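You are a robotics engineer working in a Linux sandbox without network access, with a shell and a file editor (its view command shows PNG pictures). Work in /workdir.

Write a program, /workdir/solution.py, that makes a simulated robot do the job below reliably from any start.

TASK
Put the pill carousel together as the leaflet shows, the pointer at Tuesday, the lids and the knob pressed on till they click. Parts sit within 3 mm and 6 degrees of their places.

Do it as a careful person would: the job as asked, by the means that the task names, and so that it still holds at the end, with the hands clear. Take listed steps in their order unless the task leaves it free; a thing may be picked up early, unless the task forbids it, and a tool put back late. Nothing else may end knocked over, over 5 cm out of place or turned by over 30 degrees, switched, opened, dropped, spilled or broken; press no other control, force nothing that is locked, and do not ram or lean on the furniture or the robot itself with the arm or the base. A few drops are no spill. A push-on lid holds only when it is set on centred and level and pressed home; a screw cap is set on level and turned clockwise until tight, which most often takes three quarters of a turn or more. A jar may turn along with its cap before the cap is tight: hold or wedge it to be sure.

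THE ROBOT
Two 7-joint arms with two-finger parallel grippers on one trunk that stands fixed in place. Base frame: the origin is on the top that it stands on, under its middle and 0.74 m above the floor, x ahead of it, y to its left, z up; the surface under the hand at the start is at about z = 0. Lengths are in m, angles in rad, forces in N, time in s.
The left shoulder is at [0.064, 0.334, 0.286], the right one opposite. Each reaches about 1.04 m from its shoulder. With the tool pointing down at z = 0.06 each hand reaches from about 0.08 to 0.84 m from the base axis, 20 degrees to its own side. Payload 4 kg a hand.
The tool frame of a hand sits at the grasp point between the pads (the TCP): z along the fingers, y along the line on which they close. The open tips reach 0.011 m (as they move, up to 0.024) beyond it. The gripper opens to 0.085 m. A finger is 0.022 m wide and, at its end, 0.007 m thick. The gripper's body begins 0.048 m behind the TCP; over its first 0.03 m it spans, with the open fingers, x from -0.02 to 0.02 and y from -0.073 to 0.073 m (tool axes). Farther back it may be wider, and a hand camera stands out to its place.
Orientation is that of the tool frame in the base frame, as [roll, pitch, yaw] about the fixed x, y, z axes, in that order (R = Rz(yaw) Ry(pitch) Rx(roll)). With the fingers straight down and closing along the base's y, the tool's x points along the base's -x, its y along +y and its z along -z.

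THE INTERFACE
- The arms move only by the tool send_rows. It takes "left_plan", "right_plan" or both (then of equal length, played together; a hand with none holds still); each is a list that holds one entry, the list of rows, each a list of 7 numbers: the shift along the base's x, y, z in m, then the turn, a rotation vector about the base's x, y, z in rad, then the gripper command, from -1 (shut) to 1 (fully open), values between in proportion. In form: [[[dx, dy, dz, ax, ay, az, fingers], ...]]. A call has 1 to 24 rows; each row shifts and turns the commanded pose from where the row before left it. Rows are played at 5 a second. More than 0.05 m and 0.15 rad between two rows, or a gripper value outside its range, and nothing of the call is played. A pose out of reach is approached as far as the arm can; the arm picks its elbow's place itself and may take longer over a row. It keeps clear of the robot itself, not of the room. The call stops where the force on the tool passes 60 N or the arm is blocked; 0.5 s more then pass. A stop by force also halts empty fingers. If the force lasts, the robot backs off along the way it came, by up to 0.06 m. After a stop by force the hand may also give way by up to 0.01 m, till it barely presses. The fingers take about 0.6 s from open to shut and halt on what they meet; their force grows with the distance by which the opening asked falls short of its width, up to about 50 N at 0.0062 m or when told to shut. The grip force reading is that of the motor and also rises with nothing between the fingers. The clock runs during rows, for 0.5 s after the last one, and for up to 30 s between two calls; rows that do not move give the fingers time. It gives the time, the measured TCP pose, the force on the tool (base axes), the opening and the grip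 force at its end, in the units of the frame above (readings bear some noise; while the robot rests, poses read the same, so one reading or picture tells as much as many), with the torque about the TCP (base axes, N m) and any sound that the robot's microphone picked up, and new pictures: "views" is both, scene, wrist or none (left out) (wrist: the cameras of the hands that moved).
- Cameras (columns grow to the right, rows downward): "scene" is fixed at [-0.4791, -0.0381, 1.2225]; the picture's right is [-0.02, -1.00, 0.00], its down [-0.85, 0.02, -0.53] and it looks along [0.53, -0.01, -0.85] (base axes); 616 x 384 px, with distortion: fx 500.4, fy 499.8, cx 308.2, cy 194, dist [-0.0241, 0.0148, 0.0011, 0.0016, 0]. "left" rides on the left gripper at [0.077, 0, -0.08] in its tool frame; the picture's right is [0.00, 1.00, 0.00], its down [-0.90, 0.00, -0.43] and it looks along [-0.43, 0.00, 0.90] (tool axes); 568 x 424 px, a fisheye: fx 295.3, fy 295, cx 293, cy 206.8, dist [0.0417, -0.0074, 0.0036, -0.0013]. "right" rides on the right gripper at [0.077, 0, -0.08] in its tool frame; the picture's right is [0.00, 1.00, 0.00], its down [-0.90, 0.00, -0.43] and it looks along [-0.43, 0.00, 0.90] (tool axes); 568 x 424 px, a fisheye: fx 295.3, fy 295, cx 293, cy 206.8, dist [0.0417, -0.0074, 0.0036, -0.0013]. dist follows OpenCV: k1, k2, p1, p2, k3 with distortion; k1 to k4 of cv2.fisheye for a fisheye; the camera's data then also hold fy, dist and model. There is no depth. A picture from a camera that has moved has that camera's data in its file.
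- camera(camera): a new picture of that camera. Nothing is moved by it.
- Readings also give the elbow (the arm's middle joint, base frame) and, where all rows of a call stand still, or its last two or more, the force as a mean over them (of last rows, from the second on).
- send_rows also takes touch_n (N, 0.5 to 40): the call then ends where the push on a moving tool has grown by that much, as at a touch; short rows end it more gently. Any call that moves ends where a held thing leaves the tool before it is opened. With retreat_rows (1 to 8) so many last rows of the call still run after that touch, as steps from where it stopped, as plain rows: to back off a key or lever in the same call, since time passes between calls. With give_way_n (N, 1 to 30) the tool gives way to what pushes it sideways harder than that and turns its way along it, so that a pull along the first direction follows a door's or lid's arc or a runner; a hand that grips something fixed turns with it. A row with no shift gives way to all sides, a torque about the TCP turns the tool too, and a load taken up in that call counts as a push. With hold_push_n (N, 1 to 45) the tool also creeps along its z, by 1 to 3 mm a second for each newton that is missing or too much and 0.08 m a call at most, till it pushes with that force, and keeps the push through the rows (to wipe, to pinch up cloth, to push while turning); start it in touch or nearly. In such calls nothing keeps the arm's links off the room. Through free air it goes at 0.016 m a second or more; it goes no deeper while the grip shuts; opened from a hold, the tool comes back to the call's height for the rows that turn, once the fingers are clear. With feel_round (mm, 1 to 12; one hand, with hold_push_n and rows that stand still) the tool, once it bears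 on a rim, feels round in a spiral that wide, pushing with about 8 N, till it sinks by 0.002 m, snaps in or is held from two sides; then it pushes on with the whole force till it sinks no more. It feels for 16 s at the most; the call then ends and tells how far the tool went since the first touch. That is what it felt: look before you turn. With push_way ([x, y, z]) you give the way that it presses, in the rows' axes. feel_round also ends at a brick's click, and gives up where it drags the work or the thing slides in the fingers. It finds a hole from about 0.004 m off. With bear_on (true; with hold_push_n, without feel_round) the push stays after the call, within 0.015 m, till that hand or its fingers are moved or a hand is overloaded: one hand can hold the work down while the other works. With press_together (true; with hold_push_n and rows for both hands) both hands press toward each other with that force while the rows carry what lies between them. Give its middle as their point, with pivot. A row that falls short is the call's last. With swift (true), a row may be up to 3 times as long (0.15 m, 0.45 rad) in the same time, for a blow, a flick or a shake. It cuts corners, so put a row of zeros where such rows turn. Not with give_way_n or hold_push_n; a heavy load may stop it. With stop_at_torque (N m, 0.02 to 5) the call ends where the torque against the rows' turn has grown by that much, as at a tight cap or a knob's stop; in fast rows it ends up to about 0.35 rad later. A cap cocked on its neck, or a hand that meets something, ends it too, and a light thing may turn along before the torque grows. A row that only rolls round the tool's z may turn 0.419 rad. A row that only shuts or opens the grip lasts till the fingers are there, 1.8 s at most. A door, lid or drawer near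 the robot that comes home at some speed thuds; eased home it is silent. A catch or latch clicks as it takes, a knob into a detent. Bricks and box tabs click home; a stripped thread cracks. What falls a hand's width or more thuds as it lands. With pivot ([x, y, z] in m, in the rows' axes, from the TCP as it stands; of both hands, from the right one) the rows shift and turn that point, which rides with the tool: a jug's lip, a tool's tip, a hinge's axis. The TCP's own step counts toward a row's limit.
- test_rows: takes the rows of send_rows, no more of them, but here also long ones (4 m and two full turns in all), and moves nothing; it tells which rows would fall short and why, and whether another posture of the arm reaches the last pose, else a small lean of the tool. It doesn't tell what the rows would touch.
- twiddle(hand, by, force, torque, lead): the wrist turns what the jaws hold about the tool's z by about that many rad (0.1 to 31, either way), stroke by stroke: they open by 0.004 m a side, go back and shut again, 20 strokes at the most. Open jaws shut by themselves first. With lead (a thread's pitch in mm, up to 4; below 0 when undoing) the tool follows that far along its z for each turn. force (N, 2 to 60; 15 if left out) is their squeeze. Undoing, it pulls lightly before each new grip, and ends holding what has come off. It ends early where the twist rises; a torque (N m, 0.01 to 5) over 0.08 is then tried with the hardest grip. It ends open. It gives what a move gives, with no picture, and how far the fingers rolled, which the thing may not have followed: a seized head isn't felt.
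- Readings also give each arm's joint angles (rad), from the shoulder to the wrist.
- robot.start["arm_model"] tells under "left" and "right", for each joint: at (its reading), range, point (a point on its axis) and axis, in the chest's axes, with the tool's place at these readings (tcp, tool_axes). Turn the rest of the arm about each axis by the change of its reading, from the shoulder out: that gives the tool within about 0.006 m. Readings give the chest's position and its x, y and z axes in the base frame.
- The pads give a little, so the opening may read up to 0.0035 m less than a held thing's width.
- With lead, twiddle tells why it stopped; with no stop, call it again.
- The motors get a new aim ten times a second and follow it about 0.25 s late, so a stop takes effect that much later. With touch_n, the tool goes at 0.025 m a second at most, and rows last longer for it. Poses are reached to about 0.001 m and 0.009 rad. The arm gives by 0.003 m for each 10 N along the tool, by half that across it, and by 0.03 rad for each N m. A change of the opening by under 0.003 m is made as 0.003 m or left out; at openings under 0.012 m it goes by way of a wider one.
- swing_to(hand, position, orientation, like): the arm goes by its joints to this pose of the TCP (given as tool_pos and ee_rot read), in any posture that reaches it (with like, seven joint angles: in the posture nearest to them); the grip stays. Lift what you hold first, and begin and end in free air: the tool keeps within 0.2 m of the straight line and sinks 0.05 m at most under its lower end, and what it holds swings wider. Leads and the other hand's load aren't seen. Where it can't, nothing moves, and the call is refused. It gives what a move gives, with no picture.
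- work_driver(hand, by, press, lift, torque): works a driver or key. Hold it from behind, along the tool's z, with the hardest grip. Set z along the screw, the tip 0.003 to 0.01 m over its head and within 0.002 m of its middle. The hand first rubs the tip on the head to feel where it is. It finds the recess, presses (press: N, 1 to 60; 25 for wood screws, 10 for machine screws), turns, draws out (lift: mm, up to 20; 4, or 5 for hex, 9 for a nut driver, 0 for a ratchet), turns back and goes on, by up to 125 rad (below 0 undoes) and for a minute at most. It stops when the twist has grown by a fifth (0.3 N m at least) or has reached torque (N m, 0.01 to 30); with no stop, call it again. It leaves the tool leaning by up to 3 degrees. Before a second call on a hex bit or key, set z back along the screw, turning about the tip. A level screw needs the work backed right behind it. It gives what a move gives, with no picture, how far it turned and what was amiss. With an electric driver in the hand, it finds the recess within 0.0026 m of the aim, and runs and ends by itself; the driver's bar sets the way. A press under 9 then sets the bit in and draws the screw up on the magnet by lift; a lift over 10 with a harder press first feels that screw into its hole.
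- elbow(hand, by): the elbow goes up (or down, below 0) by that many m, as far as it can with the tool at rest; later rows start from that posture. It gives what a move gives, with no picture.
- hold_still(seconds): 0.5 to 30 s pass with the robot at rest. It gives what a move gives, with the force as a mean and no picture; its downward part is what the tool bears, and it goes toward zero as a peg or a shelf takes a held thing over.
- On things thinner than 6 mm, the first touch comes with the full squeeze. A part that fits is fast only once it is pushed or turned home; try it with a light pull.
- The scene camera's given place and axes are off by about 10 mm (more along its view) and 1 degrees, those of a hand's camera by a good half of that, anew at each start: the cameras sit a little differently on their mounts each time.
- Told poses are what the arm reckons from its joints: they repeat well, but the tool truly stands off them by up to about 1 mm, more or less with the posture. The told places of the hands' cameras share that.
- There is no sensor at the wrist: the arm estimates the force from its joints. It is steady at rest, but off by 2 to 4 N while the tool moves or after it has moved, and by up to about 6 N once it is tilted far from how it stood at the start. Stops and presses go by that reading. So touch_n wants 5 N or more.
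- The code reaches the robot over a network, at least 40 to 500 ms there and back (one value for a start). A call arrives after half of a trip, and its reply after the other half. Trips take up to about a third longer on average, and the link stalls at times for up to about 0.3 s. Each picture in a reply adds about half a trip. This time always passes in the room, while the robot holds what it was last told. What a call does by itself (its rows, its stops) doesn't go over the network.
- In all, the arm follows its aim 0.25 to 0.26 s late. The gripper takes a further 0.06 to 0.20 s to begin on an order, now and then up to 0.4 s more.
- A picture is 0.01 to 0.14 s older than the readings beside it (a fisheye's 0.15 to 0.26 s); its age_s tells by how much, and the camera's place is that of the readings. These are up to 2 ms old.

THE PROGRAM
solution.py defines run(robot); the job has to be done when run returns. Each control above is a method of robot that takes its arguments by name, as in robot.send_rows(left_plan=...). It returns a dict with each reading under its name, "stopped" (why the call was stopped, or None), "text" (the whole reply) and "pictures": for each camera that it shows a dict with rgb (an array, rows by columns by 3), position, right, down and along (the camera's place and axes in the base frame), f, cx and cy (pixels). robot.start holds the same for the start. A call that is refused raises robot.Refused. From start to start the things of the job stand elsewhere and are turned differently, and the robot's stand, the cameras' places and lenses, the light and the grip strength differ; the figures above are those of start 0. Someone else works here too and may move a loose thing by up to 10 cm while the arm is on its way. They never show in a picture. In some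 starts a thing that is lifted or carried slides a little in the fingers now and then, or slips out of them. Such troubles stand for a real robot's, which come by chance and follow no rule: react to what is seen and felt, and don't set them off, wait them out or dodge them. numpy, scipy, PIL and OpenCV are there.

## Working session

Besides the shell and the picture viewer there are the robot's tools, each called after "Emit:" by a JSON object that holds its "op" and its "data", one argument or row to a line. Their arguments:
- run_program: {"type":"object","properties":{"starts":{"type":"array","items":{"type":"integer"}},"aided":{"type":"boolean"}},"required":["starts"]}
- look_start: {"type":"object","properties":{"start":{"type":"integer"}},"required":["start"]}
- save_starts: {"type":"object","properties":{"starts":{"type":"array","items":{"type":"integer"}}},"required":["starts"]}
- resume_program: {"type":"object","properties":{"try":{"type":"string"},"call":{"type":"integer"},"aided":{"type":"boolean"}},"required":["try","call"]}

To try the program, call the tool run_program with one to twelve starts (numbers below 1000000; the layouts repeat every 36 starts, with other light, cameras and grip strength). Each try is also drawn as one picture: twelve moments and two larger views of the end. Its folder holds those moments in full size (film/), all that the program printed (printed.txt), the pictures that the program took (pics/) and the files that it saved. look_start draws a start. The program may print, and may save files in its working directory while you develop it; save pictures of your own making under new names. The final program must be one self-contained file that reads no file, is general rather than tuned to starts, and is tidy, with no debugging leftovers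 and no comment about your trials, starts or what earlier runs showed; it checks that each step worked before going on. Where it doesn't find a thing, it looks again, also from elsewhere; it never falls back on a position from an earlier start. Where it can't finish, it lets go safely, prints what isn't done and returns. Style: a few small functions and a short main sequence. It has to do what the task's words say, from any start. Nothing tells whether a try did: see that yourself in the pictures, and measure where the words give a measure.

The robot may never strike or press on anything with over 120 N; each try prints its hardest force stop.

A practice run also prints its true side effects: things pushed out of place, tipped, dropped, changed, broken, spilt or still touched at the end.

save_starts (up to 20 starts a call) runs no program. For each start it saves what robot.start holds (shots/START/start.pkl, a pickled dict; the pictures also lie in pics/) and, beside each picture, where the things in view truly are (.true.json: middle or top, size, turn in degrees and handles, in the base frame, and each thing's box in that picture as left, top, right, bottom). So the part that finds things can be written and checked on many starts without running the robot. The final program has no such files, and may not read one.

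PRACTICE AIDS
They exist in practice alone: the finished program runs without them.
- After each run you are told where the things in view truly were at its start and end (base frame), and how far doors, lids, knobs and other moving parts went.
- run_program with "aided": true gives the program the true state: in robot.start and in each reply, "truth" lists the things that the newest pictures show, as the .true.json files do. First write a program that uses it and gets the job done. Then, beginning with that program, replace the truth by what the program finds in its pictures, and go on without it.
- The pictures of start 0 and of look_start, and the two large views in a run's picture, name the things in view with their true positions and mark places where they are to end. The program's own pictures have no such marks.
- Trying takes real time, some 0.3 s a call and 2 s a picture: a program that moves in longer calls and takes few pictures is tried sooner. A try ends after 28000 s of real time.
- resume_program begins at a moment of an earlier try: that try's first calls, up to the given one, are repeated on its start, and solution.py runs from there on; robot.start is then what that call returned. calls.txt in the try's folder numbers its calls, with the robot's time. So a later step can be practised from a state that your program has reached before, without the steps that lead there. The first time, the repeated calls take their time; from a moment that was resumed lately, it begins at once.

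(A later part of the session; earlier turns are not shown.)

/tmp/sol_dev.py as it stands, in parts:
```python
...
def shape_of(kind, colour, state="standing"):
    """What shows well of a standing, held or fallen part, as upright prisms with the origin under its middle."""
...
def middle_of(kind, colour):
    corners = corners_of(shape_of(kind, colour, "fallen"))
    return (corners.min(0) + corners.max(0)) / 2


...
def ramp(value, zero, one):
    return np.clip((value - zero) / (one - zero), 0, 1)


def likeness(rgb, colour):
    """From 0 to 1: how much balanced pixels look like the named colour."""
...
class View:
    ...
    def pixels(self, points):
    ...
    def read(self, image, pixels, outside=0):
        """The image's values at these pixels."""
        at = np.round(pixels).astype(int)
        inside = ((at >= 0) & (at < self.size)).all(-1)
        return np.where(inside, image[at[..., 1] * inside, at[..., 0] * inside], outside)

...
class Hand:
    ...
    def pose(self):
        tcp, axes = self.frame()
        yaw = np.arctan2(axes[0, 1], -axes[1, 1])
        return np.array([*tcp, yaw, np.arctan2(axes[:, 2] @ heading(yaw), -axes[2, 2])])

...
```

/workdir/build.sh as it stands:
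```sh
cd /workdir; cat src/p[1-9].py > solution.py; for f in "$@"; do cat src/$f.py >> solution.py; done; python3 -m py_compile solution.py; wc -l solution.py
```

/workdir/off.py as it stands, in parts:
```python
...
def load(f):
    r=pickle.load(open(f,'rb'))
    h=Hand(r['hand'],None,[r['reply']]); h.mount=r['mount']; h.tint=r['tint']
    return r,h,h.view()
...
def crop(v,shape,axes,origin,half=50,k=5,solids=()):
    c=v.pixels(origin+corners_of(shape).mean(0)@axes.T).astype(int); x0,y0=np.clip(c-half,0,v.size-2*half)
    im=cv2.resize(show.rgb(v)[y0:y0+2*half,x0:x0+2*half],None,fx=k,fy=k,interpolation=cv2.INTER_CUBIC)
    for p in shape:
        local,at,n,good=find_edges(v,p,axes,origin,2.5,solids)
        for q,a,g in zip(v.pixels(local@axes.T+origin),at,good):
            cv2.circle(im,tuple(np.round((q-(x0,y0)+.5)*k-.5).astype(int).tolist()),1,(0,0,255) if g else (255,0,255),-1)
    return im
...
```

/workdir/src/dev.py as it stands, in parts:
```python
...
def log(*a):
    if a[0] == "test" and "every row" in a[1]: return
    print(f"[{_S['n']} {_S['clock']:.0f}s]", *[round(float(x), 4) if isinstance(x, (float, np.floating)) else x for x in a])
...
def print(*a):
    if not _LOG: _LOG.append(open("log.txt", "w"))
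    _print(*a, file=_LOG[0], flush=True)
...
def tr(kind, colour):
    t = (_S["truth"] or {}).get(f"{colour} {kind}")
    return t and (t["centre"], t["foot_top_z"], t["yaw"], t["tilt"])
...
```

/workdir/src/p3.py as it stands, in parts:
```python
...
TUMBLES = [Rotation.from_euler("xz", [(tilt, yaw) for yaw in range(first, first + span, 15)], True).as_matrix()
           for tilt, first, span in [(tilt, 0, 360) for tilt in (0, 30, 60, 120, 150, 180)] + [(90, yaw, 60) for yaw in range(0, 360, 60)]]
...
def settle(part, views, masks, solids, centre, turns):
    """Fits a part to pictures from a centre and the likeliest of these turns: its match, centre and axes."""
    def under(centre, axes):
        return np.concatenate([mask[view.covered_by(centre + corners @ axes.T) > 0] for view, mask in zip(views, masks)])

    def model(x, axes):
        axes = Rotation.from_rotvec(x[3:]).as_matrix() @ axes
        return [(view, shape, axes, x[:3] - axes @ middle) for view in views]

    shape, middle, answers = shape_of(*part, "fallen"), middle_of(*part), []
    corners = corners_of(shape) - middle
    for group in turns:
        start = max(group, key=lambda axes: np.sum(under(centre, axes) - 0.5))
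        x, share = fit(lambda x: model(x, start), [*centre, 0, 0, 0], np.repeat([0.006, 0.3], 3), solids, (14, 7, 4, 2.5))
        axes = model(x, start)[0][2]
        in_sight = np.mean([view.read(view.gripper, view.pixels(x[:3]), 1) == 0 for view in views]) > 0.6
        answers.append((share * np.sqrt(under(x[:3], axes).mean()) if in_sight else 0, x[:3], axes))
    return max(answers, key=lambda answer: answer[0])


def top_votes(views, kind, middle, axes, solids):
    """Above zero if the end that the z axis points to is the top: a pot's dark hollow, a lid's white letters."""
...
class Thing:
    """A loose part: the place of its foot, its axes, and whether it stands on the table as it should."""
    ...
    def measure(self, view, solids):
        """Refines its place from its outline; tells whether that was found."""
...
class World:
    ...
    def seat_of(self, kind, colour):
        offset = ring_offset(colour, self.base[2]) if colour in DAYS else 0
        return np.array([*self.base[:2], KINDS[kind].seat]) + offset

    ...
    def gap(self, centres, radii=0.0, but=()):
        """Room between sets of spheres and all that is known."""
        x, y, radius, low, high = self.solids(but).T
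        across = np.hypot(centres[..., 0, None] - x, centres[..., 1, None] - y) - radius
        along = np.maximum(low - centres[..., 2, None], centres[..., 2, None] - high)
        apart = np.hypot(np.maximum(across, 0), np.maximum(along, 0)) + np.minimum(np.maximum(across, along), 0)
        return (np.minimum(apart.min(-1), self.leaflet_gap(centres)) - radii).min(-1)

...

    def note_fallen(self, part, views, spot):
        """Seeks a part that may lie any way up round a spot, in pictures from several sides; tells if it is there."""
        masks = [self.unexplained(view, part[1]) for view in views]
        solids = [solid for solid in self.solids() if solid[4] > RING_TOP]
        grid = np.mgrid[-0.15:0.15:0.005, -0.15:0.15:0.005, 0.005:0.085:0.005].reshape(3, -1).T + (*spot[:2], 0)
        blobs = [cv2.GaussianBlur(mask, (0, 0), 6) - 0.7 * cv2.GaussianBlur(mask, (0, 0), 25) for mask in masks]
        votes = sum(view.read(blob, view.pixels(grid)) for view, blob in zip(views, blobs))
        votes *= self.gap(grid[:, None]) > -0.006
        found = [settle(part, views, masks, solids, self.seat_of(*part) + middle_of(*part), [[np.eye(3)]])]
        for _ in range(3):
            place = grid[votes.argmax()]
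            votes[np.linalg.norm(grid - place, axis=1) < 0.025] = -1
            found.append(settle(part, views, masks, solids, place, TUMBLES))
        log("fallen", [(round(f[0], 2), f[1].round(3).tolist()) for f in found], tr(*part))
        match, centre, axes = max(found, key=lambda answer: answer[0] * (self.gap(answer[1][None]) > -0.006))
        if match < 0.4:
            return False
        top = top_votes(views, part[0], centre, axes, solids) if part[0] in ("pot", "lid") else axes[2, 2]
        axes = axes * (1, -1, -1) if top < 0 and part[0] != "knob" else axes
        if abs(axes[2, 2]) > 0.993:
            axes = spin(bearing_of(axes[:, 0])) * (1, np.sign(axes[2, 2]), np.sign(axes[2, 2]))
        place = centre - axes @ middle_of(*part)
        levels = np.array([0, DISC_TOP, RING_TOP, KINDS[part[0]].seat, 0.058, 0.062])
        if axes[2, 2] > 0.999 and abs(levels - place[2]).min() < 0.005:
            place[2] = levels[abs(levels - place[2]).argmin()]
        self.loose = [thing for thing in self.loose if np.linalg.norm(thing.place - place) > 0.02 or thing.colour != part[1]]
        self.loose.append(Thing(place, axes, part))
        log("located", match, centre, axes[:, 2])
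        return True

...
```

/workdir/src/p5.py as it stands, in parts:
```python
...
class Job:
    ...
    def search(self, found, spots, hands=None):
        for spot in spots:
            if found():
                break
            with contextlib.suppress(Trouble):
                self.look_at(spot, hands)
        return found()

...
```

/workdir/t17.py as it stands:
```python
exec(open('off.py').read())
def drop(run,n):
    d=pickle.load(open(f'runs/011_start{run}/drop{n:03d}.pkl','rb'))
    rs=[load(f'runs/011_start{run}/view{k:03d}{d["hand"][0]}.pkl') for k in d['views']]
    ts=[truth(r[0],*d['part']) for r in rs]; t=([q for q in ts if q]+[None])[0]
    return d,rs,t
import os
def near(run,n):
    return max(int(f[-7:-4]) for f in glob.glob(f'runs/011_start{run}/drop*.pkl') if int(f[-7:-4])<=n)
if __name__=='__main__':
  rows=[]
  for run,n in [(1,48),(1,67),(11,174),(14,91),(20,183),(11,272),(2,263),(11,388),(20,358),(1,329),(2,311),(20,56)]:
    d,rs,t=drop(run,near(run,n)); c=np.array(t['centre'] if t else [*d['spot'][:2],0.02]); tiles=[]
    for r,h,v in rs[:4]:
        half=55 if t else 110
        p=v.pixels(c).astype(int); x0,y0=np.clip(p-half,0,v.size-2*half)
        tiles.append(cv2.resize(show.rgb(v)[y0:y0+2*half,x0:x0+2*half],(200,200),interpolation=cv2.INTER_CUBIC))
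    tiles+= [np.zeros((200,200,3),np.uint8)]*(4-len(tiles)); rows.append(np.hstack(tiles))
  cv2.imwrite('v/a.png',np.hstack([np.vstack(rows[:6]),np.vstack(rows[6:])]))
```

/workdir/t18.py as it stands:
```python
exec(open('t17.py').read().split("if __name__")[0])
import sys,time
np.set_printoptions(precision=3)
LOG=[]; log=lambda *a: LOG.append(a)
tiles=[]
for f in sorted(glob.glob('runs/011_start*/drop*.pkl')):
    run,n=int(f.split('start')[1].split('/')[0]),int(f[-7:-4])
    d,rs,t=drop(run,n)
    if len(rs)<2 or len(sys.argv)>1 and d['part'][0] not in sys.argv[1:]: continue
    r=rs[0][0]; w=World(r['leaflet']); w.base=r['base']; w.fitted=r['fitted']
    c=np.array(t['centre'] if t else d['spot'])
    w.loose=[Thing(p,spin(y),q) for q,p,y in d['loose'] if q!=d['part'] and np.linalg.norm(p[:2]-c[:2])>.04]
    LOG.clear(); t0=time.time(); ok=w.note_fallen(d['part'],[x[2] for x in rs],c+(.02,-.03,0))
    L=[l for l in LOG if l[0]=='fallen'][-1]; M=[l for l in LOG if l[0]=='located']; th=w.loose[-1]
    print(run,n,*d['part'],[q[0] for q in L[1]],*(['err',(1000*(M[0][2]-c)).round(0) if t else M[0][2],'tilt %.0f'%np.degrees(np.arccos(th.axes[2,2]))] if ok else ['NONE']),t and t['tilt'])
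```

```bash
cd /workdir && python3 - <<'EOF'
s=open('src/p3.py').read()
s=s.replace('''    """Fits a part to pictures from a centre and the likeliest of these turns: its match, centre and axes."""''',
'''    """Fits a part to pictures from a centre and the likeliest of each group of turns: the matches, centres and axes."""''')
s=s.replace('''        answers.append((share * np.sqrt(under(x[:3], axes).mean()) if in_sight else 0, x[:3], axes))
    return max(answers, key=lambda answer: answer[0])
''','''        answers.append((share * np.sqrt(under(x[:3], axes).mean()) if in_sight else 0, x[:3], axes))
    return answers
''')
old=s[s.index('        found = [settle(part'):s.index('        top = top_votes(views')]
new='''        found = settle(part, views, masks, solids, self.seat_of(*part) + middle_of(*part), [[np.eye(3)]])
        for _ in range(3):
            place = grid[votes.argmax()]
            votes[np.linalg.norm(grid - place, axis=1) < 0.03] = -1
            found += settle(part, views, masks, solids, place, TUMBLES)
        found = [(match * self.at_rest(part, centre, axes), centre, axes) for match, centre, axes in found]
        log("fallen", [(round(float(f[0]), 2), round(np.degrees(np.arccos(f[2][2, 2])))) for f in sorted(found, key=lambda f: -f[0])[:4]], tr(*part))
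        match, centre, axes = max(found, key=lambda answer: answer[0])
        if match < 0.4:
            return False
'''
s=s.replace(old,new)
s=s.replace('''    def note_fallen(self, part, views, spot):''','''    def at_rest(self, part, centre, axes):
        """From 0 to 1: how likely it is that a part lies so, on something and not in it."""
        corners = Thing(centre - axes @ middle_of(*part), axes, part).corners
        lowest, squarely = corners[:, 2].min(), abs(np.sin(2 * np.arccos(np.clip(axes[2, 2], -1, 1)))) < 0.3
        borne = ramp(min(lowest, self.gap(corners)), 0.016, 0.005) * ramp(lowest, -0.012, -0.002)
        return borne * (self.gap(centre[None]) > -0.006) * (1 if squarely or part[0] == "knob" else 0.9)

    def note_fallen(self, part, views, spot):''')
open('src/p3.py','w').write(s)
s=open('t18.py').read()
s=s.replace("[q[0] for q in L[1]]","L[1]")
open('t18.py','w').write(s)
EOF
time python3 t18.py lid knob column
```

```text
1 48 column grey [(0.76, 92), (0.75, 88), (0.74, 87), (0.73, 87)] err [-0.  1.  1.] tilt 88 90
1 255 lid red [(0.15, 82), (0.14, 98), (0.0, 90), (0.0, 27)] NONE None
1 329 knob white [(0.79, 8), (0.58, 104), (0.46, 67), (0.46, 75)] err [0.383 0.258 0.012] tilt 8 None
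11 51 column grey [(0.8, 91), (0.79, 89), (0.79, 91), (0.79, 89)] err [-2.  2.  1.] tilt 89 90
11 249 lid green [(0.61, 170), (0.57, 36), (0.56, 9), (0.56, 146)] err [-1.  1.  4.] tilt 10 15
11 272 lid yellow [(0.99, 6), (0.99, 174), (0.99, 8), (0.99, 172)] err [-1.  1.  4.] tilt 180 180
11 293 lid orange [(0.92, 172), (0.92, 8), (0.92, 172), (0.91, 175)] err [ 0.413 -0.308  0.008] tilt 172 None
11 388 knob white [(0.5, 54), (0.41, 29), (0.36, 122), (0.36, 119)] err [0.349 0.124 0.022] tilt 54 None
14 222 lid green [(0.87, 1), (0.87, 179), (0.87, 2), (0.87, 178)] err [ 0.358 -0.334  0.004] tilt 180 None
14 242 lid yellow [(0.87, 155), (0.87, 25), (0.87, 151), (0.87, 27)] err [ 0.38  -0.161  0.019] tilt 155 None
2 210 lid red [(0.92, 174), (0.9, 6), (0.89, 2), (0.89, 178)] err [ 0.175 -0.181  0.007] tilt 180 None
2 263 lid blue [(0.89, 5), (0.89, 2), (0.89, 178), (0.89, 177)] err [ 0. -1. -0.] tilt 180 180
2 311 knob white [(0.51, 91), (0.5, 97), (0.43, 145), (0.4, 94)] err [0.371 0.076 0.022] tilt 91 None
20 56 column grey [(0.7, 97), (0.64, 80), (0.59, 98), (0.57, 99)] err [1. 1. 1.] tilt 83 90
20 248 lid green [(0.75, 166), (0.67, 11), (0.67, 14), (0.58, 174)] err [ 0.423 -0.17   0.01 ] tilt 166 None
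20 358 knob white [(0.77, 120), (0.76, 81), (0.75, 100), (0.69, 12)] err [0.308 0.147 0.036] tilt 120 None
real	1m9.111s
user	1m7.442s
sys	0m1.249s
```

```bash
cd /workdir && sed -i 's/abs(axes\[2, 2\]) > 0.993/abs(axes[2, 2]) > 0.975/' src/p3.py && sh build.sh dev && cat > sumlog.py <<'EOF'
import sys,re
full='-v' in sys.argv
for run in sys.argv[1:]:
    if run=='-v': continue
    print('##',run)
    for l in open(run+'/log.txt'):
        l=re.sub(r' +',' ',l.rstrip())
        if re.search(r'\] (go|base|lined up|top|width|seat|mark|elbow|press 24 .*True)',l) or "heard: snap" in l: continue
        if not full and re.search(r'\] (load|measure|touch|=====|press .*True|test)',l): continue
        l=re.sub(r'(\d\.\d\d?)\d+(?=[ \]])',lambda m:m.group(0) if 'measure' in l or 'calib' in l or 'locat' in l or 'fallen' in l else m.group(1),l)
        print(l[:220])
EOF
```

```text
1417 solution.py
```

Emit:
{"op": "run_program", "data": {
  "starts": [0,3,4,6],
  "aided": true
}}

```text
start 0: the program ran to its end; ended at 48 s after 32 calls; force stops 0; side effects: none; picture: runs/012_start0/film.png
truly, at the start (base frame, m): carousel base middle [0.245, -0.128, 0.04], turned 37.0 degrees; red pill pot middle [0.184, 0.295, 0.021], turned 140.0 degrees; orange pill pot middle [0.01, -0.201, 0.021], turned 167.0 degrees; yellow pill pot middle [-0.094, -0.016, 0.021], turned 45.0 degrees; green pill pot middle [0.213, 0.118, 0.021], turned -120.0 degrees; blue pill pot middle [0.119, 0.235, 0.021], turned -94.0 degrees; purple pill pot middle [0.178, 0.2, 0.021], turned 148.0 degrees; pink pill pot middle [0.056, 0.097, 0.021], turned 32.0 degrees; grey column middle [0.154, 0.066, 0.023], turned 88.0 degrees; black pointer middle [0.696, -0.306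, 0.005], turned 102.0 degrees; red lid middle [0.392, -0.44, 0.006], turned 129.0 degrees; orange lid middle [0.477, -0.204, 0.006], turned -49.0 degrees; yellow lid middle [0.394, -0.262, 0.006], turned 37.0 degrees; green lid middle [0.588, -0.359, 0.006], turned 5.0 degrees; blue lid middle [0.16, -0.311, 0.006], turned 58.0 degrees; purple lid middle [0.575, -0.209, 0.006], turned -45.0 degrees
truly, at the end (base frame, m): carousel base middle [0.245, -0.128, 0.04], turned 37.0 degrees; red pill pot middle [0.184, 0.295, 0.021], turned 140.0 degrees; orange pill pot middle [0.01, -0.201, 0.021], turned 167.0 degrees; yellow pill pot middle [-0.094, -0.016, 0.021], turned 45.0 degrees; green pill pot middle [0.213, 0.118, 0.021], turned -120.0 degrees; blue pill pot middle [0.119, 0.235, 0.021], turned -94.0 degrees; purple pill pot middle [0.178, 0.2, 0.021], turned 148.0 degrees; pink pill pot middle [0.056, 0.097, 0.021], turned 32.0 degrees; grey column middle [0.154, 0.066, 0.023], turned 88.0 degrees; black pointer middle [0.696, -0.306, 0.005], turned 102.0 degrees; red lid middle [0.392, -0.44, 0.006], turned 129.0 degrees; orange lid middle [0.477, -0.204, 0.006], turned -49.0 degrees; yellow lid middle [0.394, -0.262, 0.006], turned 37.0 degrees; green lid middle [0.588, -0.359, 0.006], turned 5.0 degrees; blue lid middle [0.16, -0.311, 0.006], turned 58.0 degrees; purple lid middle [0.575, -0.209, 0.006], turned -45.0 degrees
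real 56 cpu 2

start 3: the program ran to its end; ended at 1038 s after 710 calls; force stops 0; side effects: none; picture: runs/012_start3/film.png
truly, at the start (base frame, m): carousel base middle [0.236, 0.017, 0.04], turned -94.0 degrees; red pill pot middle [0.217, 0.401, 0.021], turned 25.0 degrees; orange pill pot middle [0.374, 0.469, 0.021], turned -44.0 degrees; yellow pill pot middle [0.041, 0.237, 0.021], turned -147.0 degrees; green pill pot middle [0.383, 0.187, 0.021], turned -89.0 degrees; blue pill pot middle [0.178, 0.181, 0.021], turned -135.0 degrees; purple pill pot middle [0.476, 0.349, 0.021], turned -88.0 degrees; pink pill pot middle [0.314, 0.191, 0.021], turned -128.0 degrees; grey column middle [0.209, 0.262, 0.023], turned -19.0 degrees; black pointer middle [0.466, -0.287, 0.005], turned 143.0 degrees; red lid middle [0.194, -0.279, 0.006], turned -3.0 degrees; orange lid middle [0.391, -0.153, 0.006], turned -148.0 degrees; yellow lid middle [0.244, -0.164, 0.006], turned 18.0 degrees; green lid middle [0.399, -0.365, 0.006], turned 106.0 degrees; blue lid middle [0.117, -0.176, 0.006], turned 91.0 degrees; purple lid middle [0.363, -0.27, 0.006], turned 91.0 degrees
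truly, at the end (base frame, m): carousel base middle [0.235, 0.017, 0.04], turned -94.0 degrees; red pill pot middle [0.246, -0.048, 0.037], turned -64.0 degrees; orange pill pot middle [0.191, -0.032, 0.037], turned -119.0 degrees; green pill pot middle [0.197, 0.072, 0.037], turned -133.0 degrees; blue pill pot middle [0.253, 0.081, 0.037], turned -105.0 degrees; purple pill pot middle [0.296, 0.042, 0.037], turned -163.0 degrees; pink pill pot middle [0.292, -0.016, 0.037], turned 172.0 degrees; grey column middle [0.235, 0.017, 0.039], turned -44.0 degrees; black pointer middle [0.466, -0.287, 0.005], turned 143.0 degrees; red lid middle [0.194, -0.279, 0.006], turned -3.0 degrees; orange lid middle [0.213, 0.337, 0.021], turned 0.0 degrees; yellow lid middle [0.168, 0.022, 0.056], turned 18.0 degrees; green lid middle [0.197, 0.072, 0.056], turned -134.0 degrees; blue lid middle [0.117, -0.176, 0.006], turned 91.0 degrees; purple lid middle [0.363, -0.27, 0.006], turned 91.0 degrees; pink lid middle [0.268, -0.302, 0.006], turned -50.0 degrees
real 1226 cpu 74

start 4: the program ran to its end; ended at 757 s after 442 calls; force stops 0; side effects: none; picture: runs/012_start4/film.png
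truly, at the start (base frame, m): carousel base middle [0.275, 0.135, 0.04], turned -87.0 degrees; red pill pot middle [0.237, 0.323, 0.021], turned 166.0 degrees; orange pill pot middle [0.207, 0.525, 0.021], turned 153.0 degrees; yellow pill pot middle [0.365, 0.404, 0.021], turned 155.0 degrees; green pill pot middle [0.103, 0.171, 0.021], turned 105.0 degrees; blue pill pot middle [0.431, 0.469, 0.021], turned 99.0 degrees; purple pill pot middle [0.163, 0.38, 0.021], turned -168.0 degrees; pink pill pot middle [0.364, 0.51, 0.021], turned -40.0 degrees; grey column middle [0.293, 0.345, 0.023], turned -45.0 degrees; black pointer middle [0.467, -0.243, 0.005], turned 13.0 degrees; red lid middle [0.085, -0.105, 0.006], turned 156.0 degrees; orange lid middle [0.316, -0.1, 0.006], turned -17.0 degrees; yellow lid middle [0.339, -0.027, 0.006], turned -14.0 degrees; green lid middle [0.325, -0.302, 0.006], turned 176.0 degrees; blue lid middle [0.2, -0.035, 0.006], turned 12.0 degrees; purple lid middle [0.426, -0.138, 0.006], turned -33.0 degrees
truly, at the end (base frame, m): carousel base middle [0.362, 0.132, 0.04], turned -89.0 degrees; red pill pot middle [0.378, 0.068, 0.037], turned 135.0 degrees; orange pill pot middle [0.322, 0.08, 0.037], turned 75.0 degrees; yellow pill pot middle [0.296, 0.132, 0.037], turned 125.0 degrees; green pill pot middle [0.32, 0.183, 0.037], turned 75.0 degrees; blue pill pot middle [0.376, 0.197, 0.037], turned 54.0 degrees; purple pill pot middle [0.421, 0.162, 0.037], turned 117.0 degrees; pink pill pot middle [0.422, 0.104, 0.037], turned 167.0 degrees; grey column middle [0.362, 0.132, 0.039], turned -91.0 degrees; black pointer middle [0.346, 0.132, 0.067], turned -91.0 degrees; red lid middle [0.378, 0.068, 0.056],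 turned -114.0 degrees; orange lid middle [0.322, 0.08, 0.056], turned 45.0 degrees; yellow lid middle [0.296, 0.132, 0.056], turned 0.0 degrees; green lid middle [0.32, 0.183, 0.056], turned 161.0 degrees; blue lid middle [0.376, 0.197, 0.056], turned -34.0 degrees; purple lid middle [0.421, 0.162, 0.056], turned 27.0 degrees
real 958 cpu 14

start 6: the program ran to its end; ended at 929 s after 576 calls; force stops 0; side effects: none; picture: runs/012_start6/film.png
truly, at the start (base frame, m): carousel base middle [0.251, -0.054, 0.04], turned -99.0 degrees; red pill pot middle [0.41, 0.295, 0.021], turned -151.0 degrees; orange pill pot middle [0.097, 0.143, 0.021], turned -175.0 degrees; yellow pill pot middle [0.444, -0.057, 0.021], turned 34.0 degrees; green pill pot middle [0.409, 0.175, 0.021], turned -144.0 degrees; blue pill pot middle [0.331, 0.342, 0.021], turned 15.0 degrees; purple pill pot middle [0.281, 0.161, 0.021], turned 102.0 degrees; pink pill pot middle [0.426, 0.048, 0.021], turned -30.0 degrees; grey column middle [0.24, 0.272, 0.023], turned 109.0 degrees; black pointer middle [0.538, -0.325, 0.005], turned -165.0 degrees; red lid middle [0.279, -0.288, 0.006], turned 19.0 degrees; orange lid middle [0.435, -0.227, 0.006], turned 44.0 degrees; yellow lid middle [0.325, -0.22, 0.006], turned -90.0 degrees; green lid middle [0.454, -0.394, 0.006], turned -180.0 degrees; blue lid middle [0.155, -0.282, 0.006], turned 50.0 degrees; purple lid middle [0.365, -0.326, 0.006], turned 16.0 degrees
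truly, at the end (base frame, m): carousel base middle [0.251, -0.054, 0.04], turned -99.0 degrees; red pill pot middle [0.256, -0.12, 0.037], turned 148.0 degrees; orange pill pot middle [0.203, -0.099, 0.037], turned 154.0 degrees; yellow pill pot middle [0.186, -0.044, 0.037], turned 63.0 degrees; green pill pot middle [0.218, 0.003, 0.037], turned -130.0 degrees; blue pill pot middle [0.275, 0.007, 0.037], turned -45.0 degrees; purple pill pot middle [0.314, -0.035, 0.037], turned -2.0 degrees; pink pill pot middle [0.306, -0.091, 0.037], turned -59.0 degrees; grey column middle [0.251, -0.054, 0.039], turned 94.0 degrees; black pointer middle [0.538, -0.325, 0.005], turned -165.0 degrees; red lid middle [0.256, -0.12, 0.056], turned 49.0 degrees; orange lid middle [0.203, -0.099, 0.056], turned 44.0 degrees; yellow lid middle [0.186, -0.044, 0.056], turned 0.0 degrees; green lid middle [0.218, 0.003, 0.056], turned -105.0 degrees; blue lid middle [0.155, -0.282, 0.006], turned 50.0 degrees; purple lid middle [0.365, -0.326, 0.006], turned 16.0 degrees
real 1074 cpu 43
```

```bash
cd /workdir && python3 sumlog.py runs/012_start{0,3,4,6} | cut -c1-230
```

```text
## runs/012_start0
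[19 27s] calibrate left [ 0.0006 0.0042 -0.0105 0.003 0.001 0.0036 0.2458 -0.1282 5.3631] 0.905 ([0.245, -0.128, 0.04], [0.0, 0.081], 37.0, 0)
[29 43s] !! stopped in row 16 (left hand): the arm was blocked (upper arm on something outside); the commanded pose is now the measured one ['the left upper arm leant on something, up to 28 N', 'stops so far: 1']
Stopped: the left hand did not get there: stopped in row 16 (left hand): the arm was blocked (upper arm on something outside); the commanded pose is now the measured one. Not fitted: grey column, green pot, yellow pot, o
## runs/012_start3
[19 27s] calibrate left [-0.0094 0.0008 0.0041 0.0176 -0.0136 0.007 0.2353 0.0183 3.0721] 0.8776 ([0.236, 0.017, 0.04], [0.0, 0.081], -94.0, 0)
[42 60s] calibrate right [ 0.003 -0.0067 -0.0129 0.0059 -0.0006 -0.0022 0.2368 0.0166 3.0791] 0.9033 ([0.236, 0.017, 0.04], [0.0, 0.081], -94.0, 0)
[50 72s] things [('grey', 'column', [-0.109, 0.28], np.float64(0.4))] missing []
grey column: the fingers missed it
[78 117s] fallen [(0.71, 0), (0.71, 180), (0.7, 0), (0.7, 180)] ([0.235, 0.167, 0.023], [0.0, 0.046], -26.0, 0)
[78 117s] located 0.7115 [0.2344 0.1674 0.0237] [0. 0. 1.]
[301 435s] !! stopped in row 5 (left hand): the held thing left the tool; the commanded pose is now the measured one []
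orange lid: the left hand did not get there: stopped in row 5 (left hand): the held thing left the tool; the commanded pose is now the measured one
[320 462s] fallen [(0.88, 177), (0.88, 3), (0.87, 178), (0.87, 2)] ([0.323, -0.155, 0.006], [0.0, 0.012], -105.0, 0)
[320 462s] located 0.8842 [ 0.3228 -0.1551 0.0048] [-0. 0. -1.]
[355 514s] fallen [(0.95, 90), (0.95, 90), (0.95, 90), (0.94, 90)] ([0.362, 0.274, 0.021], [-0.008, 0.051], -30.0, 90)
[355 514s] located 0.9495 [0.3613 0.2744 0.0221] [-0.512 -0.859 -0.0028]
[387 563s] fallen [(0.97, 1), (0.97, 179), (0.97, 2), (0.97, 178)] ([0.297, 0.213, 0.006], [0.0, 0.012], -94.0, 0)
[387 563s] located 0.9719 [0.2962 0.213 0.0063] [-0. 0. -1.]
[421 614s] fallen [(0.95, 91), (0.94, 89), (0.94, 90), (0.94, 91)] ([0.322, 0.271, 0.021], [-0.004, 0.047], 30.0, 90)
[421 614s] located 0.9533 [0.3209 0.2723 0.0223] [-0.5024 0.8646 0.0096]
[453 661s] fallen [(0.94, 7), (0.94, 173), (0.93, 4), (0.93, 176)] ([0.329, 0.272, 0.006], [0.0, 0.012], 14.0, 180)
[453 661s] located 0.9444 [0.3282 0.2724 0.007 ] [-0. 0. -1.]
[484 710s] fallen [(0.95, 92), (0.94, 89), (0.94, 90), (0.94, 89)] ([0.329, 0.278, 0.021], [-0.003, 0.046], -150.0, 90)
[484 710s] located 0.9463 [0.3282 0.2778 0.0226] [-0.4911 0.8706 -0.0283]
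[516 757s] fallen [(0.97, 177), (0.96, 2), (0.96, 178), (0.96, 2)] ([0.329, 0.274, 0.006], [0.0, 0.012], -71.0, 0)
[516 757s] located 0.9677 [0.3288 0.2749 0.0062] [-0. -0. -1.]
[548 806s] fallen [(0.95, 91), (0.95, 90), (0.95, 90), (0.95, 90)] ([0.326, 0.274, 0.021], [-0.006, 0.049], 30.0, 90)
[548 806s] located 0.9542 [0.3255 0.2753 0.0221] [-0.5006 0.8656 0.0127]
[580 852s] fallen [(0.88, 4), (0.88, 176), (0.88, 2), (0.88, 178)] ([0.333, 0.27, 0.006], [0.0, 0.012], 9.0, 180)
[580 852s] located 0.882 [0.3326 0.2711 0.0065] [-0. -0. -1.]
[590 868s] !! stopped in row 5 (left hand): the held thing left the tool; the commanded pose is now the measured one []
orange lid: the left hand did not get there: stopped in row 5 (left hand): the held thing left the tool; the commanded pose is now the measured one
[609 895s] fallen [(0.89, 5), (0.89, 175), (0.88, 4), (0.88, 176)] ([0.364, 0.236, 0.006], [0.0, 0.012], 9.0, 180)
[609 895s] located 0.8892 [0.3632 0.2365 0.0064] [-0. 0. -1.]
[639 941s] fallen [(0.93, 89), (0.93, 89), (0.93, 91), (0.91, 91)] ([0.242, 0.305, 0.021], [-0.009, 0.052], 0.0, 90)
[639 941s] located 0.9282 [0.2409 0.3055 0.0229] [ 0.0118 -0.9998 0.0146]
[675 1001s] fallen [(0.93, 178), (0.93, 2), (0.92, 8), (0.91, 6)] ([0.239, 0.331, 0.006], [0.0, 0.012], -105.0, 180)
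[675 1001s] located 0.9287 [0.2387 0.3313 0.0067] [-0. -0. -1.]
Stopped: the orange lid could not be fitted. Not fitted: orange lid, red lid, pink lid, purple lid, blue lid, black pointer, white knob.
## runs/012_start4
[25 50s] calibrate left [ 0.0047 -0.0003 -0.0055 -0.0027 -0.0156 0.0025 0.3593 0.1329 3.1552] 0.9408 ([0.36, 0.132, 0.04], [0.0, 0.081], -89.0, 0)
[47 89s] calibrate right [-0.0028 0.003 -0.0024 0.0027 0.0002 0.0022 0.3593 0.1335 3.1551] 0.8963 ([0.36, 0.132, 0.04], [0.0, 0.081], -89.0, 0)
[63 117s] things [] missing []
[198 362s] !! stopped in row 4 (left hand): it sank and bears again, or is held from two sides; the commanded pose is now the measured one ['the left tool went since the first touch: [-0.0018, 0.0034, -0.0123]']
[198 362s] feel [-1.23 3.63 0.00] [-0.6 -1.8 1.1] ['the left tool went since the first touch: [-0.0018, 0.0034, -0.01]']
[438 750s] press 24 1.14 [-8.2 0.8 25.4] False
## runs/012_start6
[20 29s] calibrate left [-0.0047 0.003 -0.0091 0.0006 -0.0034 -0.0044 0.2519 -0.054 2.9879] 0.904 ([0.251, -0.054, 0.04], [0.0, 0.081], -99.0, 0)
[41 61s] calibrate right [ 0.0015 0.0005 -0.0063 0.004 0.0036 -0.0091 0.2501 -0.0549 2.9865] 0.894 ([0.251, -0.054, 0.04], [0.0, 0.081], -99.0, 0)
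[69 106s] things [('grey', 'column', [0.1, 0.59], np.float64(0.8)), ('yellow', 'pot', [0.128, 0.60], np.float64(0.5))] missing []
[292 418s] press 24 0.54 [-3.4 -1.4 23.5] False
[318 452s] press 24 0.44 [-2.3 -0.8 23.6] False
pink lid: it is not where it was
[341 500s] !! stopped in row 4 (right hand): the held thing left the tool; the commanded pose is now the measured one ['the right tool went since the first touch: [-0.0058, -0.0073, -0.008]']
[341 500s] feel [-5.62 -7.46 -3.33] [-0.2 1.3 1.2] ['the right tool went since the first touch: [-0.0058, -0.0073, -0.00]']
pink lid: it slipped from the fingers
[361 531s] fallen [(0.32, 18), (0.32, 162), (0.29, 18), (0.27, 97)] None
pink lid: it is nowhere to be seen
[454 710s] fallen [(0.44, 167), (0.44, 13), (0.44, 14), (0.42, 13)] None
[454 710s] located 0.4434 [ 0.3098 -0.0903 0.0599] [-0.2162 -0.0844 -0.9727]
pink lid: it is not where it was
[479 761s] fallen [(0.5, 16), (0.49, 17), (0.49, 163), (0.26, 59)] None
[479 761s] located 0.4954 [ 0.3112 -0.0899 0.0591] [-0.2684 -0.0779 -0.9602]
pink lid: it has to be taken another way
pink lid: it has to be taken another way
pink lid: it has to be taken another way
pink lid: it is not where it was
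[512 824s] fallen [(0.46, 164), (0.46, 16), (0.46, 16), (0.45, 164)] None
[512 824s] located 0.458 [ 0.3097 -0.0905 0.0594] [-0.2648 -0.0853 -0.9605]
pink lid: it has to be taken another way
pink lid: it has to be taken another way
pink lid: it has to be taken another way
pink lid: it has to be taken another way
[558 895s] fallen [(0.65, 5), (0.65, 175), (0.61, 175), (0.6, 6)] None
[558 895s] located 0.6467 [0.2859 0.1592 0.0047] [-0. 0. -1.]
Stopped: the pink lid could not be fitted. Not fitted: pink lid, purple lid, blue lid, black pointer, white knob.
```

```bash
cd /workdir && sed -n '/===== lid pink/,/nowhere/p' runs/012_start6/log.txt | cut -c1-200 | sed 's/  */ /g'; grep -h "mark" runs/012_start3/log.txt | sed 's/.*mark//' | tr '\n' ';' | cut -c1-900; ls runs/012_start6/*.pkl | tail -42 | head -16 | xargs -n1 basename | tr '\n' ' '
```

```text
[320 454s] ===== lid pink
[321 454s] go right 1.4604 [ 0.2355 -0.4243 0.0863 5.7596 -0.55 ] 0.1119
[323 458s] measure [ 0.196 -0.3957 0. ] [-0.006 0.004 -0. ] 0.3276 None
[324 458s] go right 0.3317 [ 0.1679 -0.4535 0.2964 1.0472 0.2 ] 0.2964
pink lid: it is not where it was
[327 463s] go right 1.5916 [ 0.2388 -0.4218 0.0863 5.7596 -0.55 ] 0.2962
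[329 468s] measure [ 0.1959 -0.3958 -0. ] [-0.0074 0.0035 -0. ] 0.3793 None
[332 473s] width 0.0412 0.0388 17.0 [ 0.3812 -0.1063 -0.3745]
[334 474s] go right 1.9103 [ 0.2861 -0.1114 0.1006 0.7854 -0.55 ] 0.1006
[336 478s] load [ 7.0926 0. 26.3838] [11.4942 -0.0034 -7.9403] [-0.] 0.8462 None
[336 478s] load [ 7.0926 0. 26.3838] [ 4.8677 -1.1424 -0.0077] [0.] 0.4 None
[336 478s] base [ 0.2512 -0.053 0.0009 2.9858] 0.7786
[339 482s] lined up 1 [ 0.0791 -0.264 4.3623]
[340 484s] touch [-0.0209 -0.664 4.7623] [0.5 0.6 1.3]
[341 500s] !! stopped in row 4 (right hand): the held thing left the tool; the commanded pose is now the measured one ['the right tool went since the first touch: [-0.0058, -0.0073, -0.008]']
[341 500s] feel [-5.6209 -7.464 -3.3377] [-0.2 1.3 1.2] ['the right tool went since the first touch: [-0.0058, -0.0073, -0.008]']
pink lid: it slipped from the fingers
[344 504s] elbow -0.0633 -0.0319 ['right hand out of reach, approached as far as the arm can: row 1']
[345 504s] go right 0.2529 [ 0.3036 -0.1556 0.2964 1.5708 0.2 ] 0.2964
[348 508s] go right 1.1707 [ 0.2933 -0.0965 0.1675 3.1416 -0.25 ] 0.2962
[351 512s] go right -5.0815 [ 0.3509 -0.0838 0.1601 0.2618 -0.5 ] 0.1676
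[354 518s] go right -3.661 [ 0.3163 -0.1438 0.1601 4.9742 -0.5 ] 0.1612
[359 526s] go left -2.875 [ 0.3036 -0.0475 0.1601 1.5708 -0.5 ] 0.3096
[361 531s] base [ 0.2499 -0.0547 -0.0006 2.9928] 0.729
[361 531s] fallen [(0.32, 18), (0.32, 162), (0.29, 18), (0.27, 97)] None
[362 531s] go left 0.2311 [0.2429 0.0147 0.2964 0.2618 0.2 ] 0.2964
[365 540s] go left 0.1887 [ 0.1088 -0.1405 0.2964 5.7596 0.2 ] 0.2975
[368 543s] go left 0.1258 [0.3609 0.03 0.2964 0. 0.2 ] 0.2964
[373 552s] go right 0.4462 [ 0.3629 -0.3153 0.2964 0.2618 0.2 ] 0.3098
[376 557s] go right 0.5448 [ 0.0712 -0.1405 0.2964 3.6652 0.2 ] 0.2964
[380 565s] go right 0.3743 [0.2218 0.1582 0.2964 2.3562 0.2 ] 0.2964
[383 570s] go right 0.4268 [ 0.5629 -0.3153 0.2964 0.2618 0.2 ] 0.2964
[386 578s] elbow 0.1236 0.0352 ['right hand out of reach, approached as far as the arm can: row 1']
[387 578s] go right 0.4226 [0.0353 0.1129 0.2964 1.8326 0.2 ] 0.2964
[392 589s] go left 1.7461 [-0.0815 -0.1189 0.2936 4.9742 -0.25 ] 0.3098
[395 598s] elbow 0.0733 0.0562 ['left hand out of reach, approached as far as the arm can: row 1']
[398 604s] go right 0.5793 [ 0.2295 -0.4488 0.2964 4.1888 0.2 ] 0.3105
[401 609s] go right 0.259 [ 0.3988 -0.4705 0.2964 5.7596 0.2 ] 0.2964
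[404 614s] go right 1.3768 [-0.0495 0.1005 0.2936 0.7854 -0.25 ] 0.2967
[409 627s] go left 0.4246 [0.3688 0.3895 0.2964 5.7596 0.2 ] 0.3101
[414 635s] go right 0.5795 [ 0.0512 -0.5095 0.2964 2.618 0.2 ] 0.3097
[417 642s] elbow -0.0829 -0.0796 ['right hand out of reach, approached as far as the arm can: row 1']
[420 646s] go left 0.4062 [0.5409 0.33 0.2964 0. 0.2 ] 0.3094
[423 650s] go left 0.4973 [0.2418 0.4582 0.2964 2.3562 0.2 ] 0.2967
[426 656s] go left 0.2715 [0.4705 0.4488 0.2964 1.0472 0.2 ] 0.297
[429 660s] go left 0.8598 [0.0512 0.5095 0.2964 3.6652 0.2 ] 0.2964
pink lid: it is nowhere to be seen
 -1 0.9986 0.0363; -1 0.7724 0.0; -1 0.7361 0.0; -1 0.7059 0.0; 1 0.4904 0.3968; 1 0.5325 0.0; 1 0.9985 0.0; 1 0.7732 0.0; 1 0.7576 0.0; 1 0.7551 0.2001; 1 0.6269 0.0; -1 0.493 0.183; 1 0.9951 0.0; 1 0.7052 0.0483; 1 0.799 0.0; 1 0.6892 0.0; -1 0.657 0.0905; 1 0.4666 0.0; -1 0.9999 0.0; -1 0.7295 0.0004; -1 0.7581 0.0; -1 0.7486 0.0; 1 0.6395 0.0625; -1 0.4896 0.3544; 1 0.9995 0.0; 1 0.7213 0.0; 1 0.7364 0.0; 1 0.7637 0.0; 1 0.9987 0.0; 1 0.7132 0.0102; 1 0.7703 0.0; 1 0.7516 0.0; -1 0.6311 0.0; 1 0.6271 0.0; -1 0.9969 0.0; -1 0.7655 0.0; -1 0.737 0.0842; -1 0.7462 0.0;
view0389r.pkl view0394l.pkl view0400r.pkl view0403r.pkl view0406r.pkl view0411l.pkl view0416r.pkl view0422l.pkl view0425l.pkl view0428l.pkl view0431l.pkl view0436l.pkl view0440l.pkl view0446r.pkl view0449r.pkl view0454r.pkl 
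```

```bash
cd /workdir && cat > t19.py <<'EOF'
exec(open('off.py').read())
import sys
def tile(f,c,half=70,size=280):
    r,h,v=load(f); p=v.pixels(np.array(c)).astype(int); x0,y0=np.clip(p-half,0,v.size-2*half)
    return cv2.resize(show.rgb(v)[y0:y0+2*half,x0:x0+2*half],(size,size),interpolation=cv2.INTER_CUBIC)
def vf(run,n): return glob.glob(f'runs/{run}/view{n:04d}?.pkl')[0]
def loc(run,n):
    d=pickle.load(open(f'runs/{run}/locate{n:04d}.pkl','rb')); return d,[f'runs/{run}/{x}' for x in d['views']]
if __name__=='__main__':
    R='012_start6'
    a=[tile(vf(R,323),(.19,-.392,.006)),tile(vf(R,329),(.19,-.392,.006)),tile(vf(R,336),(.29,-.105,.07),110),tile(vf(R,326),(.19,-.392,.006),40)]
    b=[tile(f,(.306,-.091,.06)) for f in loc(R,361)[1]]
    c=[tile(f,(.323,-.155,.006),45) for f in loc('012_start3',320)[1]]
    d=[tile(f,(.329,.272,.006),45) for f in loc('012_start3',453)[1]]
    cv2.imwrite('v/a.png',np.vstack([np.hstack(x) for x in (a,b,c,d)]))
EOF
python3 t19.py
```

```text
(no output)
```

View /workdir/v/a.png

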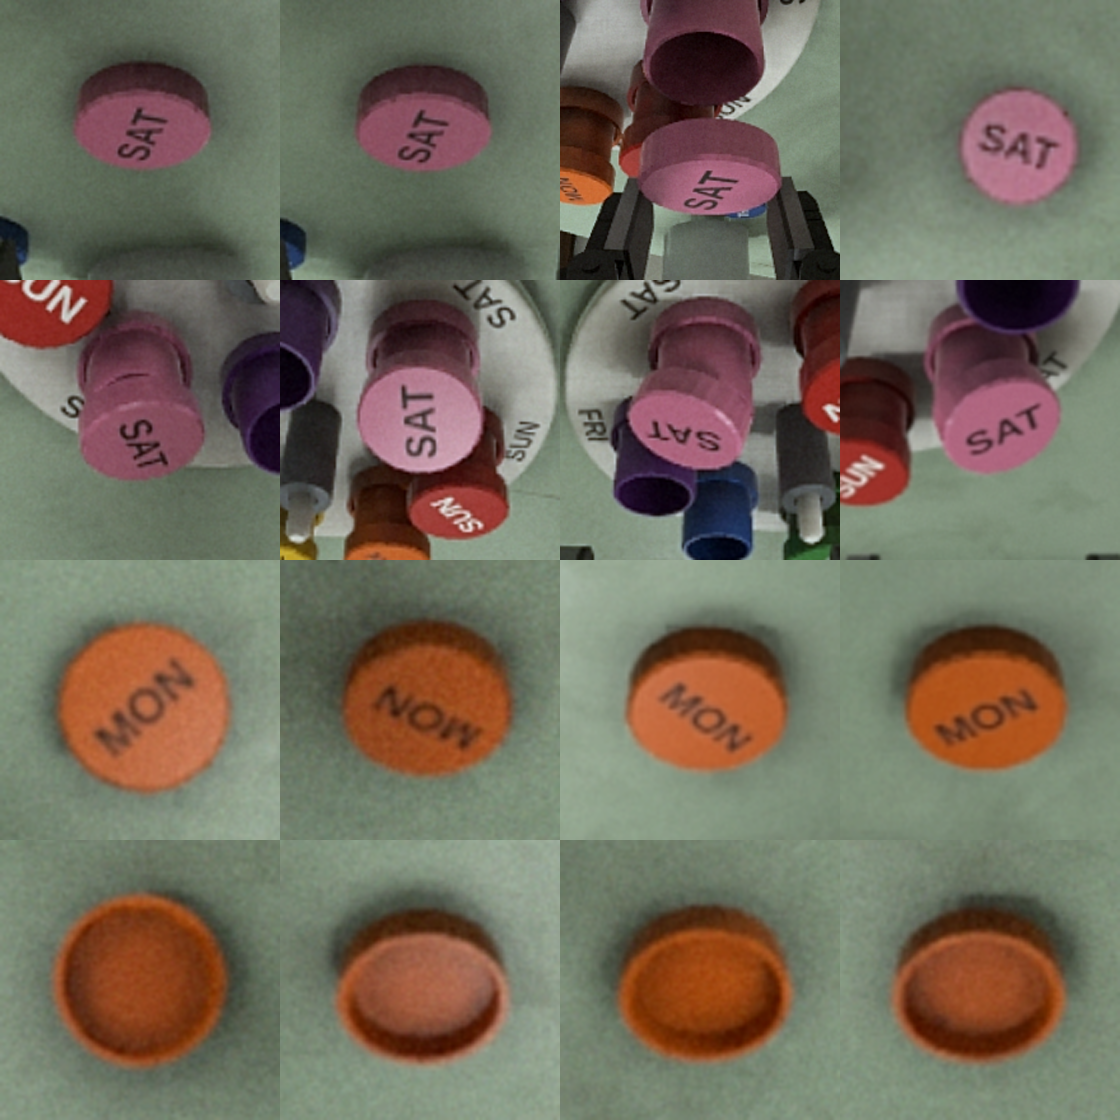

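```bash
cd /workdir && cat > t20.py <<'EOF'
exec(open('t19.py').read().split("if __name__")[0])
R='012_start6'; log=lambda *a: print(*a)
r,h,v=load(vf(R,329)); sh=shape_of('lid','pink'); ims=[]
for p in [(.1959,-.3958),(.1885,-.3923),(.2,-.399)]:
    t=Thing(np.array([*p,0]),np.eye(3),('lid','pink')); ims.append(crop(v,sh,np.eye(3),t.place,45,4)); t.measure(v,[])
ims.append(crop(v,sh,np.eye(3),t.place,45,4))
cv2.imwrite('v/a.png',np.hstack(ims))
px=v.pixels(np.array([.2,-.399,.006])).astype(int)
for dy in range(-32,30,4):
    c=v.smooth[px[1]+dy,px[0]]; print(dy,c.round(2),cv2.cvtColor(c[None,None],cv2.COLOR_RGB2HSV)[0,0].round(2),likeness(c[None],'pink').round(2))
print(h.mount,h.pose(),v.tint)
EOF
python3 t20.py
```

```text
measure [ 0.1959 -0.3958  0.    ] [-0.0073  0.0035 -0.    ] 0.3793103448275862 None
measure [ 0.1885 -0.3923  0.    ] [ 0. -0. -0.] 0.3793103448275862 None
measure [ 0.2   -0.399  0.   ] [-0.0114  0.0067 -0.    ] 0.3793103448275862 None
-32 [0.51 0.55 0.46] [90.17  0.16  0.55] [0.]
-28 [0.41 0.35 0.32] [19.46  0.22  0.41] [0.]
-24 [0.38 0.22 0.24] [353.44   0.43   0.38] [0.]
-20 [0.43 0.24 0.27] [350.69   0.43   0.43] [0.38]
-16 [0.5  0.28 0.31] [350.56   0.44   0.5 ] [0.41]
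-12 [0.84 0.48 0.57] [344.78   0.43   0.84] [1.]
-8 [0.98 0.57 0.7 ] [341.59   0.41   0.98] [1.]
-4 [0.65 0.4  0.46] [345.9    0.39   0.65] [0.96]
0 [0.59 0.38 0.42] [348.2    0.35   0.59] [0.55]
4 [0.94 0.58 0.69] [341.82   0.38   0.94] [0.87]
8 [0.73 0.49 0.56] [341.96   0.32   0.73] [0.49]
12 [0.8  0.53 0.62] [339.94   0.33   0.8 ] [0.56]
16 [0.72 0.47 0.54] [343.34   0.34   0.72] [0.63]
20 [0.67 0.38 0.44] [347.62   0.43   0.67] [0.9]
24 [0.92 0.62 0.69] [346.94   0.32   0.92] [0.48]
28 [0.63 0.69 0.57] [93.45  0.17  0.69] [0.]
[ 0.0015  0.0005 -0.0063  0.004   0.0036 -0.0091] [ 0.2389 -0.4222  0.0867 -0.5279 -0.555 ] [1.0159 1.     0.7603]
```

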